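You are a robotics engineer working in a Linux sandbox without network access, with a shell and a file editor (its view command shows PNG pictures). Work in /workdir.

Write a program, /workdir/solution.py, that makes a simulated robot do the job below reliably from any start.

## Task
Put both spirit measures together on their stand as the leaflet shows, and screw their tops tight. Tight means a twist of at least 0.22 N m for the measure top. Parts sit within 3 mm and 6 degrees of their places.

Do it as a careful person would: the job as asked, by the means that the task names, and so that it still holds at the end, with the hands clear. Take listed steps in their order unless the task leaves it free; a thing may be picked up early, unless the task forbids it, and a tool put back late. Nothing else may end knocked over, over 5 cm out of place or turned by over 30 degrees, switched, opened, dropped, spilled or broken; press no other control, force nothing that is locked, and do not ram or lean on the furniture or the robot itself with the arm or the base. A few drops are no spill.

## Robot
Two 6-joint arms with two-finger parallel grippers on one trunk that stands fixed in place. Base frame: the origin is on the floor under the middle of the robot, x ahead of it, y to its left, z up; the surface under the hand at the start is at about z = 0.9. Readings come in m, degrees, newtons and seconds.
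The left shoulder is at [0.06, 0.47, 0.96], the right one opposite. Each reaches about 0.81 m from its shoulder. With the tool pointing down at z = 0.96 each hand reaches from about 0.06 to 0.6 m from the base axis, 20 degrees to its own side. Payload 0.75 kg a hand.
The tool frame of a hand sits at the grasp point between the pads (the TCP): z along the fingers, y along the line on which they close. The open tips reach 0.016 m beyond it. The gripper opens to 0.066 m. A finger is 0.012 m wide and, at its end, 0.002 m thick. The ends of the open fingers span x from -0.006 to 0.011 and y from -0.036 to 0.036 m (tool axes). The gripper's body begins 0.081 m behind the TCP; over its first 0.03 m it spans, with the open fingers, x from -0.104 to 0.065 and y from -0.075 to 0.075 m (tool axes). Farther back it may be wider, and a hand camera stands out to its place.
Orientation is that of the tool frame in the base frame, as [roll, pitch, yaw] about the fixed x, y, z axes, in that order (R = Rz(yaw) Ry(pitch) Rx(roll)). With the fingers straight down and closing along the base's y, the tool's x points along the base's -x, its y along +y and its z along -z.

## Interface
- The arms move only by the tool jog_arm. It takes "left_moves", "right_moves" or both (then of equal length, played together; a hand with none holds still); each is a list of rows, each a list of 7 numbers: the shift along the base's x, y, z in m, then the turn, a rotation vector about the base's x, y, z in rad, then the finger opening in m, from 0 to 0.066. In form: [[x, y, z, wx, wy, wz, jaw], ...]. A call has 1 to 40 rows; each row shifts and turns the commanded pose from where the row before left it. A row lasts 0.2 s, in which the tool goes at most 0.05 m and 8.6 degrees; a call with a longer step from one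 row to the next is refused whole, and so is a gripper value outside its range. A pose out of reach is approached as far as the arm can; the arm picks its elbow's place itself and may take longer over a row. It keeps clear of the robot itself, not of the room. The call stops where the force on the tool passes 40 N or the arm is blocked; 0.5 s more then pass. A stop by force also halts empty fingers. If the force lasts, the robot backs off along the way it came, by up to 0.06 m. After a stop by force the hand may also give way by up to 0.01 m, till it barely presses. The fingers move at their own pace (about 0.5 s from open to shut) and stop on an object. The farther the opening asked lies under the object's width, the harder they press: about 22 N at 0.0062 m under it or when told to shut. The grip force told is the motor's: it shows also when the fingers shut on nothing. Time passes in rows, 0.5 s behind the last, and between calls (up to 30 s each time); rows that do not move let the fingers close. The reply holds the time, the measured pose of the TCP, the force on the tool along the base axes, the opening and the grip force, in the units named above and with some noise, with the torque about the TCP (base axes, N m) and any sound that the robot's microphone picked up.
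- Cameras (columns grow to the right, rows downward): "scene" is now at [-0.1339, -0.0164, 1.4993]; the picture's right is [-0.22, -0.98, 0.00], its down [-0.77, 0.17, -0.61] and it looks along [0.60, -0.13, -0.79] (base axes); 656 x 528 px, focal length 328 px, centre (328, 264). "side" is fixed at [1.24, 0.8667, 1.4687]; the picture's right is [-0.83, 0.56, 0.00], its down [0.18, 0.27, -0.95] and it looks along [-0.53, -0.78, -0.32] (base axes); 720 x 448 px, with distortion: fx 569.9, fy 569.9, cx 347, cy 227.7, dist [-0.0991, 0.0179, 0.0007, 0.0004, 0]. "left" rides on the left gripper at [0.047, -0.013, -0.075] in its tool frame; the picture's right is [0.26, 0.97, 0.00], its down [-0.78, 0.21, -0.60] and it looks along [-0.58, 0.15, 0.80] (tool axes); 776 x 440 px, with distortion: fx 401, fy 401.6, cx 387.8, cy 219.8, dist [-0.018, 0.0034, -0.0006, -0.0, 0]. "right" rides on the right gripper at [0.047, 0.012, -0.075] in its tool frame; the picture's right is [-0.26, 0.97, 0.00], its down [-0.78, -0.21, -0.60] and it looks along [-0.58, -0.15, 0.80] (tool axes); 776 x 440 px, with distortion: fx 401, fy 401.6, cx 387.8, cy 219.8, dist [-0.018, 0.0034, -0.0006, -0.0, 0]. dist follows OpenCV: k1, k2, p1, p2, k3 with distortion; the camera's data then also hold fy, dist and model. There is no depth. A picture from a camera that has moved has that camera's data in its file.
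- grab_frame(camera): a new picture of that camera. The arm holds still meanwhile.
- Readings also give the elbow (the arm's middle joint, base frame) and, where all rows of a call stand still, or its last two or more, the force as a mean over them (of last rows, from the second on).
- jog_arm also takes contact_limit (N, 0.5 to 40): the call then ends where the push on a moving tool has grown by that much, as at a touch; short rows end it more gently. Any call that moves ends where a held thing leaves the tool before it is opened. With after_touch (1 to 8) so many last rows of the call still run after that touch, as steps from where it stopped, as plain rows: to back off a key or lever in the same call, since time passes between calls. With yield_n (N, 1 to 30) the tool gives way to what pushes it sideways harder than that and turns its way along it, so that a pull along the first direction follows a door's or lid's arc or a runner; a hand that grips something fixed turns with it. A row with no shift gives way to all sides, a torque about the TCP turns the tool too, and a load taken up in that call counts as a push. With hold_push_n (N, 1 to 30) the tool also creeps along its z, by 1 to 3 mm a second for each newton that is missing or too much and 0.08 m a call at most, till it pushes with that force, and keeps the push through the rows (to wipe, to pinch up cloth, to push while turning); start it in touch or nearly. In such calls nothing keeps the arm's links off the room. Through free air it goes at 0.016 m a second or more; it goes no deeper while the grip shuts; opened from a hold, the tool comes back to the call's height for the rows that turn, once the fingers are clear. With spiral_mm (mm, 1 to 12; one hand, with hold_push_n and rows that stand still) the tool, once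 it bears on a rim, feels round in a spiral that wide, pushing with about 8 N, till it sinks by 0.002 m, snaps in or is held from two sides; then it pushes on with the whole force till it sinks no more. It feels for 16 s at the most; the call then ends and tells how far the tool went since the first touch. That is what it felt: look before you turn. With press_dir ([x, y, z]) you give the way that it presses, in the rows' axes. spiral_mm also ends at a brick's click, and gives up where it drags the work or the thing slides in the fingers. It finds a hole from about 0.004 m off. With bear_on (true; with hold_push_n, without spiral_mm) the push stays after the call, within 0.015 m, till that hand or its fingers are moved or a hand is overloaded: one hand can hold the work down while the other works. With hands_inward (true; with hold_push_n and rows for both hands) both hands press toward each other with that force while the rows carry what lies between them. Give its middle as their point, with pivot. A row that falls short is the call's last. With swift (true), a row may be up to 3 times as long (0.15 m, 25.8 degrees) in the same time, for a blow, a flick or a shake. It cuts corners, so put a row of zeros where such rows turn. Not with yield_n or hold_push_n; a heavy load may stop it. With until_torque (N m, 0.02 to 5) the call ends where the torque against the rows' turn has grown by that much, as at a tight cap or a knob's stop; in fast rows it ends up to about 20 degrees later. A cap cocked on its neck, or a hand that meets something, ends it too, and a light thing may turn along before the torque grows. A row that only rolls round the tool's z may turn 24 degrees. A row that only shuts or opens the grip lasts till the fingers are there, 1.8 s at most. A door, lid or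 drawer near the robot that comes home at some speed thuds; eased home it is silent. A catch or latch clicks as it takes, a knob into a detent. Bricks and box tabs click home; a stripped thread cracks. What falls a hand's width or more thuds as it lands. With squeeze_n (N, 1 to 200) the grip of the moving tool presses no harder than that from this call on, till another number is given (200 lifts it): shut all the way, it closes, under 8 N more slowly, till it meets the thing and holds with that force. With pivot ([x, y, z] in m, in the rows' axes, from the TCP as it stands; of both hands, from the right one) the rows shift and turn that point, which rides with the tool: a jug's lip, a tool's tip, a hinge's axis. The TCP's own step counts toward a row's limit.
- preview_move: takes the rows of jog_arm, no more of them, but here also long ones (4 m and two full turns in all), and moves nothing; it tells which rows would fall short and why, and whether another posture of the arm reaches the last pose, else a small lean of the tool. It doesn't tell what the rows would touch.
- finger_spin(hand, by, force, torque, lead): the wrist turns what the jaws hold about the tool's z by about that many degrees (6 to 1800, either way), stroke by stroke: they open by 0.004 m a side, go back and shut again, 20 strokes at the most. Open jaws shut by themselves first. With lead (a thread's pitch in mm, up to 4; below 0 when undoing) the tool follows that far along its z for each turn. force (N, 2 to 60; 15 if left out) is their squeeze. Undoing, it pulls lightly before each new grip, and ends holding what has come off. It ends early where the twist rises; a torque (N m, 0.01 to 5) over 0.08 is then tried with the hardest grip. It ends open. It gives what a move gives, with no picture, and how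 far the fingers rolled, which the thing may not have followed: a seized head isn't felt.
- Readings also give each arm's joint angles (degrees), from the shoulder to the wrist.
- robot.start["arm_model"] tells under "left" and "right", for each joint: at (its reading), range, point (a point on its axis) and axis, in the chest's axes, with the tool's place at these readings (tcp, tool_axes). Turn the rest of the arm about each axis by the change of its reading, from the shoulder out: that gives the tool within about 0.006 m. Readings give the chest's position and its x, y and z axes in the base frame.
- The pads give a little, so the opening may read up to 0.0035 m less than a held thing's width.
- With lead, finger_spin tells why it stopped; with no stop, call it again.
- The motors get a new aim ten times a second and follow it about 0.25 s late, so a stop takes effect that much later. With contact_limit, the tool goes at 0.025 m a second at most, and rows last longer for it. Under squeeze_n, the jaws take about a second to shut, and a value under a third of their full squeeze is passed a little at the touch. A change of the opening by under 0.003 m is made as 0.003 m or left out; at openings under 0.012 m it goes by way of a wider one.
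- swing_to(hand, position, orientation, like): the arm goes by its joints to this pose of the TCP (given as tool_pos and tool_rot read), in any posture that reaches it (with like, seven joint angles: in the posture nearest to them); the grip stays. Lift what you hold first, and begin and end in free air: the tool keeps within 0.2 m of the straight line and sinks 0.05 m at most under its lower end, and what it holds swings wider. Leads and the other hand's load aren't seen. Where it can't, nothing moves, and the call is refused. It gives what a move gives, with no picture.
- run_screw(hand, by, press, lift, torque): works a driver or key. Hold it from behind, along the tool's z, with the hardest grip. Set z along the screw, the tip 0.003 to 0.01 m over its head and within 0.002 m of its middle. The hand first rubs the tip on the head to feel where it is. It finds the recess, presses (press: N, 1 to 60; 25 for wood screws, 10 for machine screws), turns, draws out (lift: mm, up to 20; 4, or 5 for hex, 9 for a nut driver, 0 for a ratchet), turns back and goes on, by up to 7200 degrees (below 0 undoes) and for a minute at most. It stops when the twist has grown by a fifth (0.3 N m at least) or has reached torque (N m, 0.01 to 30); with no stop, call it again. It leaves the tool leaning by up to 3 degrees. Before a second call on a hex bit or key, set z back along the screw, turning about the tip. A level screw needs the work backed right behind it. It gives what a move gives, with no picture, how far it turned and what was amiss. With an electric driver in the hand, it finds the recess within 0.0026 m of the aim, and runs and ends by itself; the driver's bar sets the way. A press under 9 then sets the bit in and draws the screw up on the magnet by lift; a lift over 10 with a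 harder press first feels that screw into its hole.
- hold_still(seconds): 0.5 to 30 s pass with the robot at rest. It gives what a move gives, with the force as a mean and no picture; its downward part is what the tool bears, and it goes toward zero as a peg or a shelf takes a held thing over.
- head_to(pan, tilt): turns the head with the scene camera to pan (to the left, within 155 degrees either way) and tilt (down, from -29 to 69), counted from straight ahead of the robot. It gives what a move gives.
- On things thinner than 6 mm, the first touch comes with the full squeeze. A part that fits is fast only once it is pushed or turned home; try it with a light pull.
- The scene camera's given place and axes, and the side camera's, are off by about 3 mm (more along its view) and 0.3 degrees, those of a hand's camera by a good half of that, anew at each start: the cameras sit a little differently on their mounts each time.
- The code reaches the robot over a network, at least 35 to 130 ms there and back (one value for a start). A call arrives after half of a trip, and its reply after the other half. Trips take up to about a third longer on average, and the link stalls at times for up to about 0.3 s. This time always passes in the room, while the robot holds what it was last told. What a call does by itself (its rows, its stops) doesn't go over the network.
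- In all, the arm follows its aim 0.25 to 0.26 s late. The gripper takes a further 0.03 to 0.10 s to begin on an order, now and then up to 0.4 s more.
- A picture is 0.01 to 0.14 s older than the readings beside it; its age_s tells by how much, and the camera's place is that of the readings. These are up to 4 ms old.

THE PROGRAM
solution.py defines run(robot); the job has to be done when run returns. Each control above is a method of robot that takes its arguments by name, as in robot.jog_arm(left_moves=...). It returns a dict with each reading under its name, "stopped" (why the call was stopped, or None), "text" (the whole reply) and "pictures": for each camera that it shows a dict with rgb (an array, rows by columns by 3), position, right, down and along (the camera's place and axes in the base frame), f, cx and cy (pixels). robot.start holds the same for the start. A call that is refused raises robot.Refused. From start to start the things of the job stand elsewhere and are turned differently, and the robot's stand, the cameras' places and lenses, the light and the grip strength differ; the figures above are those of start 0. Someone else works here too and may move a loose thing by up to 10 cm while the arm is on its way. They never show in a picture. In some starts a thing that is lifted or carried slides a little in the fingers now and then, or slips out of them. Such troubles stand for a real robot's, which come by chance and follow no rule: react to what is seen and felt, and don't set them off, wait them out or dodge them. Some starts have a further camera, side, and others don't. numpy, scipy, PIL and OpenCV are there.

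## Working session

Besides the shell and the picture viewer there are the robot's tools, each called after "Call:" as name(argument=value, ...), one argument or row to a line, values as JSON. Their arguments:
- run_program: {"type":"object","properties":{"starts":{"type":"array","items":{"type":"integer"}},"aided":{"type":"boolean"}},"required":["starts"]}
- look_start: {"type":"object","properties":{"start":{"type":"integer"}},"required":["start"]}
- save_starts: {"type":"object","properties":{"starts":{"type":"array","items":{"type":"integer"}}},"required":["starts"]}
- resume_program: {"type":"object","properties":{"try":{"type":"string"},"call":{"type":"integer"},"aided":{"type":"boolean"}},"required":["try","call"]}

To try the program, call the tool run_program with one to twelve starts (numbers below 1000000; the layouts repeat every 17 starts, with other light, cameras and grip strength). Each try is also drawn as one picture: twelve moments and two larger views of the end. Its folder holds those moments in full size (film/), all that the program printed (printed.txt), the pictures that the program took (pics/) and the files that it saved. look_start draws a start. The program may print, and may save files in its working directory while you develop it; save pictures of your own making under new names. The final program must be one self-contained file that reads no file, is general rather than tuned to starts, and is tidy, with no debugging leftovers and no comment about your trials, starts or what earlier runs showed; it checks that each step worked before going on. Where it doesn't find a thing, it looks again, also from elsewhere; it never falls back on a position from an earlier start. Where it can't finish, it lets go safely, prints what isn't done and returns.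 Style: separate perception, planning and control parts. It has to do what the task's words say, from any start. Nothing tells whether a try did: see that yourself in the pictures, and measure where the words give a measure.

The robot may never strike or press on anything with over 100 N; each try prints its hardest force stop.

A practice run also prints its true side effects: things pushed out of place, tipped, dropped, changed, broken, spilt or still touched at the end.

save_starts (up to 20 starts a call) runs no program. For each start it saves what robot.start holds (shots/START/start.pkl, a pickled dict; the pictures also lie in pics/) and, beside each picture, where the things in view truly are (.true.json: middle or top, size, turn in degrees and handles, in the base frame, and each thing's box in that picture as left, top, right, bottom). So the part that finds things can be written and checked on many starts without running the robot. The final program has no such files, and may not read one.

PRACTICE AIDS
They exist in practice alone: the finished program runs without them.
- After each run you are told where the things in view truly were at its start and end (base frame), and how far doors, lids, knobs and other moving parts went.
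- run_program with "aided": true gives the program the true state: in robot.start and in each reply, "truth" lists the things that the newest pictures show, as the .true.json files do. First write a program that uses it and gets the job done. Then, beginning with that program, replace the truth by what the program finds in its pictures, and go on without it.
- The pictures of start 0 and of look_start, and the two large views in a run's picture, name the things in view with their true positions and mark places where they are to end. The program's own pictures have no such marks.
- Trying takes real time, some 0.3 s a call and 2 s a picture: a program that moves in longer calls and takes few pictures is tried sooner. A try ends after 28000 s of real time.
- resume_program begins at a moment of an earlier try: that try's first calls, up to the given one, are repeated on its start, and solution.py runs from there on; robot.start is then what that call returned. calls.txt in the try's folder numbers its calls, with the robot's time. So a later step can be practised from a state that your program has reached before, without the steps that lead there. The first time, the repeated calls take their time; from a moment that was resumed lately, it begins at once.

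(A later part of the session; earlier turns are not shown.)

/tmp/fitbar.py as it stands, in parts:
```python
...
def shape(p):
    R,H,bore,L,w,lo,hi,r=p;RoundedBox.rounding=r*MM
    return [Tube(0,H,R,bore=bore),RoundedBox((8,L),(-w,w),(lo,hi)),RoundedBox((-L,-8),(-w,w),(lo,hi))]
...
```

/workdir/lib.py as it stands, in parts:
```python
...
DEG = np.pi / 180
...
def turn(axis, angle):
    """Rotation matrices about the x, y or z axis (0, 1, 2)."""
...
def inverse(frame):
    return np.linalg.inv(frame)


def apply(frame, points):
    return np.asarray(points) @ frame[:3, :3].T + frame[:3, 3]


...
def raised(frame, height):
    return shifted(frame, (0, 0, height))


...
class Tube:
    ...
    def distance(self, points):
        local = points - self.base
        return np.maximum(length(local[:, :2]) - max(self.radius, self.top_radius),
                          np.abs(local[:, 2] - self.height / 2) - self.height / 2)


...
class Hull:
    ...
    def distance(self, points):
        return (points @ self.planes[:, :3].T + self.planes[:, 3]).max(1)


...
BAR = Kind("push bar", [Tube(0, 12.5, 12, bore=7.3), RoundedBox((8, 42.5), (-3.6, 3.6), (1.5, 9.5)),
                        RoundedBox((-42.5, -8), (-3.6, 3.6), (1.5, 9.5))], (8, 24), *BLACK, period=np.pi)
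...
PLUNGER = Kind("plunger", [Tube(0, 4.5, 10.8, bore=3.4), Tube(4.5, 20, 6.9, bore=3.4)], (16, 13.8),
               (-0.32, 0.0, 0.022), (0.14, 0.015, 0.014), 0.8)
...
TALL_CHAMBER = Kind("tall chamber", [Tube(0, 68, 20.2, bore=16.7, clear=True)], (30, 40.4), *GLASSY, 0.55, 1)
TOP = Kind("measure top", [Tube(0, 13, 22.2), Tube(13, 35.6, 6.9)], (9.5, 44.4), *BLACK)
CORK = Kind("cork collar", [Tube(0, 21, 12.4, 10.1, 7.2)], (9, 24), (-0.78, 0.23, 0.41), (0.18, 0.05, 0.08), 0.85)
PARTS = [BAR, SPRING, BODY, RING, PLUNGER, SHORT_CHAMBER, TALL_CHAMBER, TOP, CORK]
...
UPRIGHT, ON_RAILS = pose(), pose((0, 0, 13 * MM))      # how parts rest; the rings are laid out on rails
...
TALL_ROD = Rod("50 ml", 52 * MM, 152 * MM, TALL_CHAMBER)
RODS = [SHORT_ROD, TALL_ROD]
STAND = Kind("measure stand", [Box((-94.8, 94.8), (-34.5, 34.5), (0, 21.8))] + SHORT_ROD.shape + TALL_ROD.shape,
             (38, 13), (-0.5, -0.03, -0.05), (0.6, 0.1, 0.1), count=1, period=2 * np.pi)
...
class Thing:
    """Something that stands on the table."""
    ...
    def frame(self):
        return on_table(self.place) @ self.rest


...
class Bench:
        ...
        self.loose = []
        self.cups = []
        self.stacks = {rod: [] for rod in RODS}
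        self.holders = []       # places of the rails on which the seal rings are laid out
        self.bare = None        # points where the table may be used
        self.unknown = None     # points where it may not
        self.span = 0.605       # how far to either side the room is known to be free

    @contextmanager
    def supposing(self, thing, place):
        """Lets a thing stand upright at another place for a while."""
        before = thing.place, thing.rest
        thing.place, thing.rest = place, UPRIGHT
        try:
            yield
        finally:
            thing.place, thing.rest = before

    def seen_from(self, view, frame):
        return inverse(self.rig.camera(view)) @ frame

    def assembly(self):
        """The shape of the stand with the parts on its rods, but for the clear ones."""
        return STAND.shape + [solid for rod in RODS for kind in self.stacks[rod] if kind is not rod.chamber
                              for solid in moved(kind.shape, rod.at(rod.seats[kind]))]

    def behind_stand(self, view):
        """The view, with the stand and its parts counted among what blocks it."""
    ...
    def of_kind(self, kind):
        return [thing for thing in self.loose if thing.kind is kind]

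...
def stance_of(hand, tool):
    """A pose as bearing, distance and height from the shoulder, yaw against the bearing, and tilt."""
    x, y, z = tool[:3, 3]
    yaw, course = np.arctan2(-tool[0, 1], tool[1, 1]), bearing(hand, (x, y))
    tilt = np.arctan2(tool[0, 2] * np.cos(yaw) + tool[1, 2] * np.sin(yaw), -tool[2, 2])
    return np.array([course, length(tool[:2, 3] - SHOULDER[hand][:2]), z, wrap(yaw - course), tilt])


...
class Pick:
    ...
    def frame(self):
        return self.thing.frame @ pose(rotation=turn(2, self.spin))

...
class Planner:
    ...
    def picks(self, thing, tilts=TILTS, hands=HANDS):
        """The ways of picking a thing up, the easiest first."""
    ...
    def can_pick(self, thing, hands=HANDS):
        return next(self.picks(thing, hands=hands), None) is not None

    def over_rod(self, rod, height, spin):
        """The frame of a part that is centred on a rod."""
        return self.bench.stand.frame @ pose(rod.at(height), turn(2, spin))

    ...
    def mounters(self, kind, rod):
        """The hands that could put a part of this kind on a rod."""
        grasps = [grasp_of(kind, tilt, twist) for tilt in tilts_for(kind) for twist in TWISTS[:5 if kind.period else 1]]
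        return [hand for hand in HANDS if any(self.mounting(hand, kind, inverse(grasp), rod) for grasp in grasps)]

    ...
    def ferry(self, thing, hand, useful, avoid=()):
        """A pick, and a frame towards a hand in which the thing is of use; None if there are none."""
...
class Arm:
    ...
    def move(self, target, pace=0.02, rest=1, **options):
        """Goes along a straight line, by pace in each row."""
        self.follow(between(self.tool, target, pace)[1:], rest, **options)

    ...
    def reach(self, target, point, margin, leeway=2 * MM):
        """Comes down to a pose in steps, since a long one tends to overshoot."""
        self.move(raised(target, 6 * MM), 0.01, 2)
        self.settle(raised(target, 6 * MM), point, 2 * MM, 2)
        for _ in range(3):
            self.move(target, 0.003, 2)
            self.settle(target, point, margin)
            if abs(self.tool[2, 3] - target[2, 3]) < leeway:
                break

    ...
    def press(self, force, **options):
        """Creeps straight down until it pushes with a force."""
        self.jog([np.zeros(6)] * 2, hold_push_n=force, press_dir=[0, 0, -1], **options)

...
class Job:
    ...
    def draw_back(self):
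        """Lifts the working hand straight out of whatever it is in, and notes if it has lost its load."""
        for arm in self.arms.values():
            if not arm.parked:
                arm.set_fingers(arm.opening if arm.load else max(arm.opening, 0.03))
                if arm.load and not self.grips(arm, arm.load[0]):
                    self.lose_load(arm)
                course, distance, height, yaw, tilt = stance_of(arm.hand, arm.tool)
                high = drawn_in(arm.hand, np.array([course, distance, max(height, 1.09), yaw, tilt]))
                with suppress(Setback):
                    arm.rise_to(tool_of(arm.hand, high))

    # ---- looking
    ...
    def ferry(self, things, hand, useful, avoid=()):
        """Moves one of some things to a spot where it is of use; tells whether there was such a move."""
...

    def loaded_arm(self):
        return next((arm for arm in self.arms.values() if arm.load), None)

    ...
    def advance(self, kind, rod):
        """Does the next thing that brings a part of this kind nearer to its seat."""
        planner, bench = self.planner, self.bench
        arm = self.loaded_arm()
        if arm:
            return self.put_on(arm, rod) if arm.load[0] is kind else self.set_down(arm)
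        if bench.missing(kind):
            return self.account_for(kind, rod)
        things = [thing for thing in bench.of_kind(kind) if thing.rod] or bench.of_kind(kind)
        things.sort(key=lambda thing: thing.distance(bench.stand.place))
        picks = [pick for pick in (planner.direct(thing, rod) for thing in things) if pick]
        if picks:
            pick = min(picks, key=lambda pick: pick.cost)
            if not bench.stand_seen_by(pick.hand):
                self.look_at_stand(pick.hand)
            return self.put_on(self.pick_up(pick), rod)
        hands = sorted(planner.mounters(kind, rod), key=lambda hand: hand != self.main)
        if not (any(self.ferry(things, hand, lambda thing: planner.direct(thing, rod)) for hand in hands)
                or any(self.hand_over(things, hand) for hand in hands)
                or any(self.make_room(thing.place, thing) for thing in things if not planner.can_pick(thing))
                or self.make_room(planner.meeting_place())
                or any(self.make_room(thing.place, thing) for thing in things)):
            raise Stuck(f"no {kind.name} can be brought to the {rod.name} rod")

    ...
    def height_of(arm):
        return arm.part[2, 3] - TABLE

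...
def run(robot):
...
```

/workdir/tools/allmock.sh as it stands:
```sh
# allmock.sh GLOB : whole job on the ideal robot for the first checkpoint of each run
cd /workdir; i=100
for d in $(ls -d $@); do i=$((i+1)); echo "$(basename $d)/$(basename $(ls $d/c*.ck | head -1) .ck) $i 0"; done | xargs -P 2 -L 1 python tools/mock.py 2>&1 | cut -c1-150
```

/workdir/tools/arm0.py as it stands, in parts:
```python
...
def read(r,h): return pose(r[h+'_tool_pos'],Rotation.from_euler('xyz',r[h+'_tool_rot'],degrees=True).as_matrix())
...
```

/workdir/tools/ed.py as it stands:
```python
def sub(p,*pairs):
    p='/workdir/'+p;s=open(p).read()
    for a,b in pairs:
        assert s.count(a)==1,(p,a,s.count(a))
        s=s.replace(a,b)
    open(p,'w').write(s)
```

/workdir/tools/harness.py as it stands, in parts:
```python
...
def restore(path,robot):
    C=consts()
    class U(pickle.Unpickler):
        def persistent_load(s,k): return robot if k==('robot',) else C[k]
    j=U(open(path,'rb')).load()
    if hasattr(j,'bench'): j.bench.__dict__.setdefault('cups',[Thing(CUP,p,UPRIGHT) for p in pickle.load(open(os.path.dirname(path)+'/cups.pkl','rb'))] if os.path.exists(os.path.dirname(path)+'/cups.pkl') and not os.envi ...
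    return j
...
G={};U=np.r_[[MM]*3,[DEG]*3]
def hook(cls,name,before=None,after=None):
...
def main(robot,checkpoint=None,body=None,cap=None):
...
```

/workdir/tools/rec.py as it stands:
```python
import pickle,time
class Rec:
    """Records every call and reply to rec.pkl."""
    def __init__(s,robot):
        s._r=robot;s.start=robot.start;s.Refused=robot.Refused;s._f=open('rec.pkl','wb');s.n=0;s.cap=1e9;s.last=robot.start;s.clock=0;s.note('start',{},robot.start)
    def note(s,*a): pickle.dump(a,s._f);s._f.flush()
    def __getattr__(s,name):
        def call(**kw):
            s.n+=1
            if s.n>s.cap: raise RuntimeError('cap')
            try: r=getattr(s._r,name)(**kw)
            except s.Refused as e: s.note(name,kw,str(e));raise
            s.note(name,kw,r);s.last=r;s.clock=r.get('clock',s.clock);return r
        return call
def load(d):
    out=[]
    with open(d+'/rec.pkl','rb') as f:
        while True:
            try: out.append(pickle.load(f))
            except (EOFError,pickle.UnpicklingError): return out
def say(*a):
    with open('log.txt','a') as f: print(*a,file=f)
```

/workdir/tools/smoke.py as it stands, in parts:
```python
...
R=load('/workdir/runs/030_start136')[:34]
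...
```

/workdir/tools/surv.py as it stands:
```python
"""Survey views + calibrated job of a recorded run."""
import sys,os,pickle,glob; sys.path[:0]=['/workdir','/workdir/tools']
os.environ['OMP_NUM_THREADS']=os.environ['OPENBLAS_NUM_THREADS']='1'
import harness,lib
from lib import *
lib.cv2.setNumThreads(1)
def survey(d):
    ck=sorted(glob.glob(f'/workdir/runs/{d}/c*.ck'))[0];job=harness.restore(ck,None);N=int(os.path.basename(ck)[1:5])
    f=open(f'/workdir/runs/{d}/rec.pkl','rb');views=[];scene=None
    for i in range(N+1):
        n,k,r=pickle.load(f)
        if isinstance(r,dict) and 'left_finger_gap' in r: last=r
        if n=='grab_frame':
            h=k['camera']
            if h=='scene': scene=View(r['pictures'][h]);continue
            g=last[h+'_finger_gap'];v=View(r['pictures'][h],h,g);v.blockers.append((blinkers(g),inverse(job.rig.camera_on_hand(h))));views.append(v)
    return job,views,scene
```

```bash
cd /workdir; grep -v 'reach\|held\|  see\|rim\|let go\|roll\|grip\|stand 2\|seat' /tmp/mock108/log.txt | tail -32 | cut -c1-120; cat > /tmp/dbg.py <<'E'
import sys,os;sys.path[:0]=['/workdir','/workdir/tools']
sys.argv=['mock','041_start158/c0034','108','0']
import harness,lib
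from lib import *
def fin(j):
    import builtins
    b,P=j.bench,j.planner
    print('stand',b.stand.place,[(t.kind.name,t.place[:2]*1000) for t in b.loose+b.cups])
    t=b.of_kind(TOP)[0]
    print([(p.hand,stance_of(p.hand,p.frame@p.grasp)[3:]/DEG) for p in P.picks(t)])
    print('mounters',P.mounters(TOP,TALL_ROD))
    class PP(__import__('pickle').Pickler): pass
    SAVE(j,harness.G['robot'],'/tmp/stuck')
SAVE=harness.save
harness.hook(Job,'finish',fin)
exec(open('/workdir/tools/mock.py').read())
E
python /tmp/dbg.py
```

```text
 145   185 pick spring left [432.5 213.5] [ 0. 35.]
 161   210   down [ 320. -140.]
 161   210 pick spring right [ 320. -140.] [ 0. 30.]
 185   258 == valve body 25 ml
 185   258 pick valve body right [ 439.2 -326.8] [ 0. 10.]
 205   290 == valve body 50 ml
 205   290 pick valve body right [ 512.5 -486.4] [ 0. 10.]
 225   322 == seal ring 25 ml
 225   322 pick seal ring right [ 431. -401.] [61.9 10. ]
 247   356 == seal ring 50 ml
 247   356 pick seal ring right [ 408.7 -472.2] [72.8 10. ]
 269   389 == plunger 25 ml
 269   389 pick plunger left [344.4 256.9] [ 0. 35.]
 285   416   down [ 320. -140.]
 285   416 pick plunger right [ 320. -140.] [ 0. 10.]
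 306   454 == plunger 50 ml
 306   454 pick plunger left [500.7 282.7] [ 0. 35.]
 322   482   down [ 330. -140.]
 322   482 pick plunger right [ 330. -140.] [ 0. 10.]
 343   522 == short chamber 25 ml
 343   522 pick short chamber left [350.3 136.9] [ 0. 35.]
 359   546   down [ 330. -140.]
 359   546 pick short chamber right [ 330. -140.] [ 0. 10.]
 379   584 == tall chamber 50 ml
 379   584 pick tall chamber right [ 324.6 -375.6] [ 0. 10.]
 398   612 == measure top 25 ml
 398   612 pick measure top right [ 292.3 -613. ] [ 0. 20.]
 413   632   down [ 330. -530.]
 413   632 pick measure top right [ 330. -530.] [0. 0.]
 455   744 == measure top 50 ml
 455   744 !! Stuck advance no measure top can be brought to the 50 ml rod
 456   747 end cpu 28
Cannot finish: no measure top can be brought to the 50 ml rod
stand [ 0.4 -0.2  4.5] [('measure top', array([ 476.7, -220.3])), ('cork collar', array([ 475. , -547.7])), ('cork collar', array([ 428.3, -601.7])), ('cup', array([ 594.6, -257.9])), ('cup', array([601.8, 342.2]))]
[]
mounters ['right']
Not done: measure top on the 50 ml rod, cork collar on the 25 ml rod, cork collar on the 50 ml rod
041_start158/c0034 108 747 s 1 setbacks
```

```bash
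cd /workdir; cat > /tmp/hem.py <<'E'
import sys;sys.path[:0]=['/workdir/tools']
from surv import *
import time
job=harness.restore('/tmp/stuck.ck',None);b,P=job.bench,job.planner
def chart(kind):
    earlier=PARTS[:PARTS.index(kind)+1]
    b.stacks={rod:[k for k in earlier if k in rod.seats] for rod in RODS}
    rows=[]
    for x in np.arange(.54,.27,-.02):
        s=''
        for y in np.arange(-.0,-.38,-.02):
            t=Thing(kind,np.array([x,y,0]),UPRIGHT);b.loose=[t]
            if STAND.shape[0].distance(apply(inverse(b.stand.frame),t.frame[None,:3,3]+(0,0,.01)))[0]<kind.radius+.002: s+='#'
            else: s+='.' if P.can_pick(t) else 'X'
        rows.append(s)
    return rows
t=time.time()
kinds=[TOP,CORK] if sys.argv[1]=='0' else [TALL_CHAMBER,PLUNGER]
for r in zip(*[chart(k) for k in kinds]): print('   '.join(r))
print([k.name for k in kinds],time.time()-t)
E
(python /tmp/hem.py 0 >/tmp/o1 & python /tmp/hem.py 1 >/tmp/o2; wait); paste /tmp/o1 /tmp/o2
```

```text
...X...............   ...X...............	XX.X...............   ...................
...XX..X...........   ...XX..............	..XXXX.............   ...................
...XXX...X.........   ....XXX.XX.........	..XXXXX............   ...................
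....X##XXXXXX......   ....XXXXXXXXX......	..XXX#XX..X........   .....XX............
....X######XXX.....   ....X####XXXX......	...XX#####X........   ....X###XX.........
....###########....   ....X########XX....	....X##########....   ....X########XX....
....############...   ....X###########...	....############...   ....X###########...
....############...   ....############...	....############...   .....###########...
....############...   ....###########X...	....############...   .....##########....
......##########...   .........######....	.......#########...   .........######....
...........####....   ............X##....	...........####....   ............X##....
...................   ...................	...................   ...................
...................   ...................	...................   ...................
...................   ...................	...................   ...................
['measure top', 'cork collar'] 77.53630089759827	['tall chamber', 'plunger'] 53.09646677970886
```

```bash
cd /workdir; python - <<'E'
import sys;sys.path[:0]=['/workdir/tools']
from ed import sub
sub('src/d_world2.py',('''    def seen_from(self, view, frame):
''','''    @contextmanager
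    def supposing_built(self, last):
        """Lets both measures be built up to a kind of part for a while, with no loose parts about."""
        before, kinds = (self.stacks, self.loose), PARTS[:PARTS.index(last) + 1]
        self.stacks, self.loose = {rod: [kind for kind in kinds if kind in rod.seats] for rod in RODS}, []
        try:
            yield
        finally:
            self.stacks, self.loose = before

    def seen_from(self, view, frame):
'''))
sub('src/e_plan.py',('''    def over_rod(self, rod, height, spin):
''','''    def hemmed_in(self, thing):
        """Whether the measures will have grown too tall for a part beside them to be picked up at its turn."""
        with self.bench.supposing_built(thing.kind):
            return not thing.rod and thing.distance(self.bench.stand.place) < 0.2 and not self.can_pick(thing)

    def over_rod(self, rod, height, spin):
'''))
sub('src/g_job.py',('''        things = [thing for thing in bench.of_kind(kind) if thing.rod] or bench.of_kind(kind)
''','''        later = [thing for thing in bench.loose if kind is not BAR and thing.kind is not kind]
        if self.ferry(filter(planner.hemmed_in, later), self.main, lambda thing: not planner.hemmed_in(thing)):
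            return None
        things = [thing for thing in bench.of_kind(kind) if thing.rod] or bench.of_kind(kind)
'''))
E
sh tools/build.sh; time sh tools/allmock.sh runs/041_start15[68] runs/041_start16[25]; for i in 101 102 103 104; do grep -c pick /tmp/mock$i/log.txt; tail -1 /tmp/mock$i/log.txt; done;  grep -A8 '== spring 25' /tmp/mock102/log.txt | cut -c1-100; awk 'length>120' lib.py; sed -n 1,30p src/a_geometry.py; python -m pyflakes lib.py 2>&1 | head
```

```text
Both measures are put together and their tops are tight.
041_start158/c0034 102 943 s 0 setbacks
Both measures are put together and their tops are tight.
041_start156/c0029 101 1046 s 0 setbacks
Both measures are put together and their tops are tight.
041_start162/c0031 103 981 s 0 setbacks
Both measures are put together and their tops are tight.
041_start165/c0036 104 950 s 0 setbacks
25
 604  1046 end cpu 43
23
 553   943 end cpu 35
24
 569   981 end cpu 42
23
 556   950 end cpu 43
 122   150 == spring 25 ml
 122   150 pick measure top right [ 476.7 -220.3] [-15.   0.]
 124   154   see 1.33 (1.33) [-149.9   46.8  213.1] 
 126   156   see 1.33 (1.33) [-149.9   46.8  213.1] 
 128   160   reach 2 [0. 0. 0.]
 131   162   held 1.00 1.00 [-1.4 -0.1 -0.5 -0.1 -0.8  0.1] gap 43.4
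 133   164   held 1.00 1.00 [ 0.4 -0.  -0.7 -0.2 -0.8 -0.1] gap 43.4
 135   167   let go z -0.5 gap 43.4
 137   169   down [ 490. -250.]
"""Assembles two spirit measures on their stand, in the order of the leaflet.

The file has five parts: geometry, models, perception, planning and control.
Lengths are in metres and angles in radians; shapes are written down in millimetres.
"""
import copy
import itertools
from contextlib import contextmanager, suppress
from dataclasses import dataclass
from functools import lru_cache

import cv2
import numpy as np
from scipy.linalg import block_diag
from scipy.spatial import ConvexHull, cKDTree
from scipy.spatial.transform import Rotation

# ======================================================================================
# Geometry
# ======================================================================================

MM = 0.001
DEG = np.pi / 180
TABLE = 0.9
HANDS = ("left", "right")
SHOULDER = {"left": np.array([0.06, 0.47, 0.96]), "right": np.array([0.06, -0.47, 0.96])}
UPPER_ARM, FOREARM, WRIST_TO_TCP = 0.30594, 0.3, 0.2


def turn(axis, angle):
python3.13: No module named pyflakes
real	1m28.238s
user	2m40.062s
sys	0m3.187s
```

```bash
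cd /workdir; python - <<'E'
import sys;sys.path[:0]=['/workdir/tools']
from ed import sub
sub('src/g_job.py',('''        later = [thing for thing in bench.loose if kind is not BAR and thing.kind is not kind]
        if self.ferry(filter(planner.hemmed_in, later), self.main, lambda thing: not planner.hemmed_in(thing)):
            return None
''','''        if kind is not BAR and self.free_later_parts(kind):
            return None
'''),('''    def loaded_arm(self):
''','''    def free_later_parts(self, kind):
        """Moves a part of another kind away before the measures hem it in; tells whether there was such a move."""
        def free(thing):
            return thing.distance(self.bench.stand.place) > 0.14 and not self.planner.hemmed_in(thing)

        later = [thing for thing in self.bench.loose if thing.kind is not kind]
        return self.ferry(filter(self.planner.hemmed_in, later), self.main, free)

    def loaded_arm(self):
'''),('''            for _ in range(3):
                arm.press(2)
''','''            with suppress(Setback):
                arm.move(raised(arm.tool, -self.height_of(arm)), 0.005, contact_limit=20)
'''))
E
sh tools/build.sh; cat > tools/pack.py <<'E'
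"""Writes a solution.py that carries lib, rec and harness inside it (logging, but no other file needed)."""
S={n:open(p).read() for n,p in (('lib','/workdir/lib.py'),('rec','/workdir/tools/rec.py'),('harness','/workdir/tools/harness.py'))}
open('/workdir/solution.py','w').write("import os; os.environ['OMP_NUM_THREADS']=os.environ['OPENBLAS_NUM_THREADS']='1'\nimport sys,types\n"
 f"for name,text in {S!r}.items():\n    sys.modules[name]=types.ModuleType(name);exec(compile(text,name+'.py','exec'),sys.modules[name].__dict__)\n"
 "sys.modules['lib'].cv2.setNumThreads(1)\ndef run(robot): sys.modules['harness'].main(robot)\n")
E
python tools/pack.py; cat tools/smoke.py; python tools/smoke.py; sh tools/allmock.sh runs/041_start158 & python tools/mock.py 030_start133/c0031 1 0.05; wait
```

```text
"""Replays the start and first replies of an old try to the current solution.py, to catch crashes at start-up."""
import sys,os,pickle; sys.path[:0]=['/workdir','/workdir/tools']
from rec import load
R=load('/workdir/runs/030_start136')[:34]
os.makedirs('/tmp/smoke',exist_ok=True);os.chdir('/tmp/smoke');open('log.txt','w')
class Done(BaseException): pass
class Bot:
    class Refused(Exception): pass
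    start=R[0][2];i=0
    def __getattr__(s,n):
        def f(**k):
            while True:
                s.i+=1
                if s.i>=len(R): raise Done
                if R[s.i][0]==n: return R[s.i][2]
        return f
import solution
try: solution.run(Bot())
except Done: print('start-up fine')
print(open('log.txt').read()[-600:])
CRASH
le "lib.py", line 1853, in work
    self.survey()
    ~~~~~~~~~~~^^
  File "harness.py", line 38, in g
    try: r=f(*a,**k)
           ~^^^^^^^^
  File "lib.py", line 1938, in survey
    views = {hand: [self.travel(hand, tool, rest=2).look() for tool in self.planner.first_looks(hand)]
                    ~~~~~~~~~~~~~~~~~~~~~~~~~~~~~~~~~~~~^^
  File "lib.py", line 1820, in look
    view = View(self.robot.grab_frame(camera=self.hand)["pictures"][self.hand], self.hand, self.gap)
                ~~~~~~~~~~~~~~~~~~~~~~~~~~~~~~~~~~~~~~~~~~~~~~~~~~~^^^^^^^^^^^
KeyError: 'left'

  18    44 end cpu 8

Both measures are put together and their tops are tight.
041_start158/c0034 101 948 s 0 setbacks
Both measures are put together and their tops are tight.
030_start133/c0031 1 1115 s 9 setbacks
```

```bash
cd /workdir; python - <<'E'
import sys;sys.path[:0]=['/workdir/tools']
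from ed import sub
sub('tools/smoke.py',("            while True:\n","            if n=='grab_frame' and s.i+1<len(R) and R[s.i+1][1].get('camera')!=k['camera']:\n                old=[e for e in R[:s.i+1] if e[1].get('camera')==k['camera']]\n                if old: s.i-=s.i<22;return old[-1][2]\n            while True:\n"))
E
python tools/smoke.py; cp -r src src_043
```

```text
start-up fine
  33    97   discover 14 15 doubt [('valve body', array([ 410.6, -275.5]))]
  33    97   discover 14 ['valve body'] doubt []
  33    97   cups [array([ 550.2, -250.8])]
  33    97 survey 16 [397.4 -30.8 269.8] cpu 92
  33    97 == push bar 25 ml
  33    97 pick push bar left [297.7 146.9] [12.5 30. ]
```

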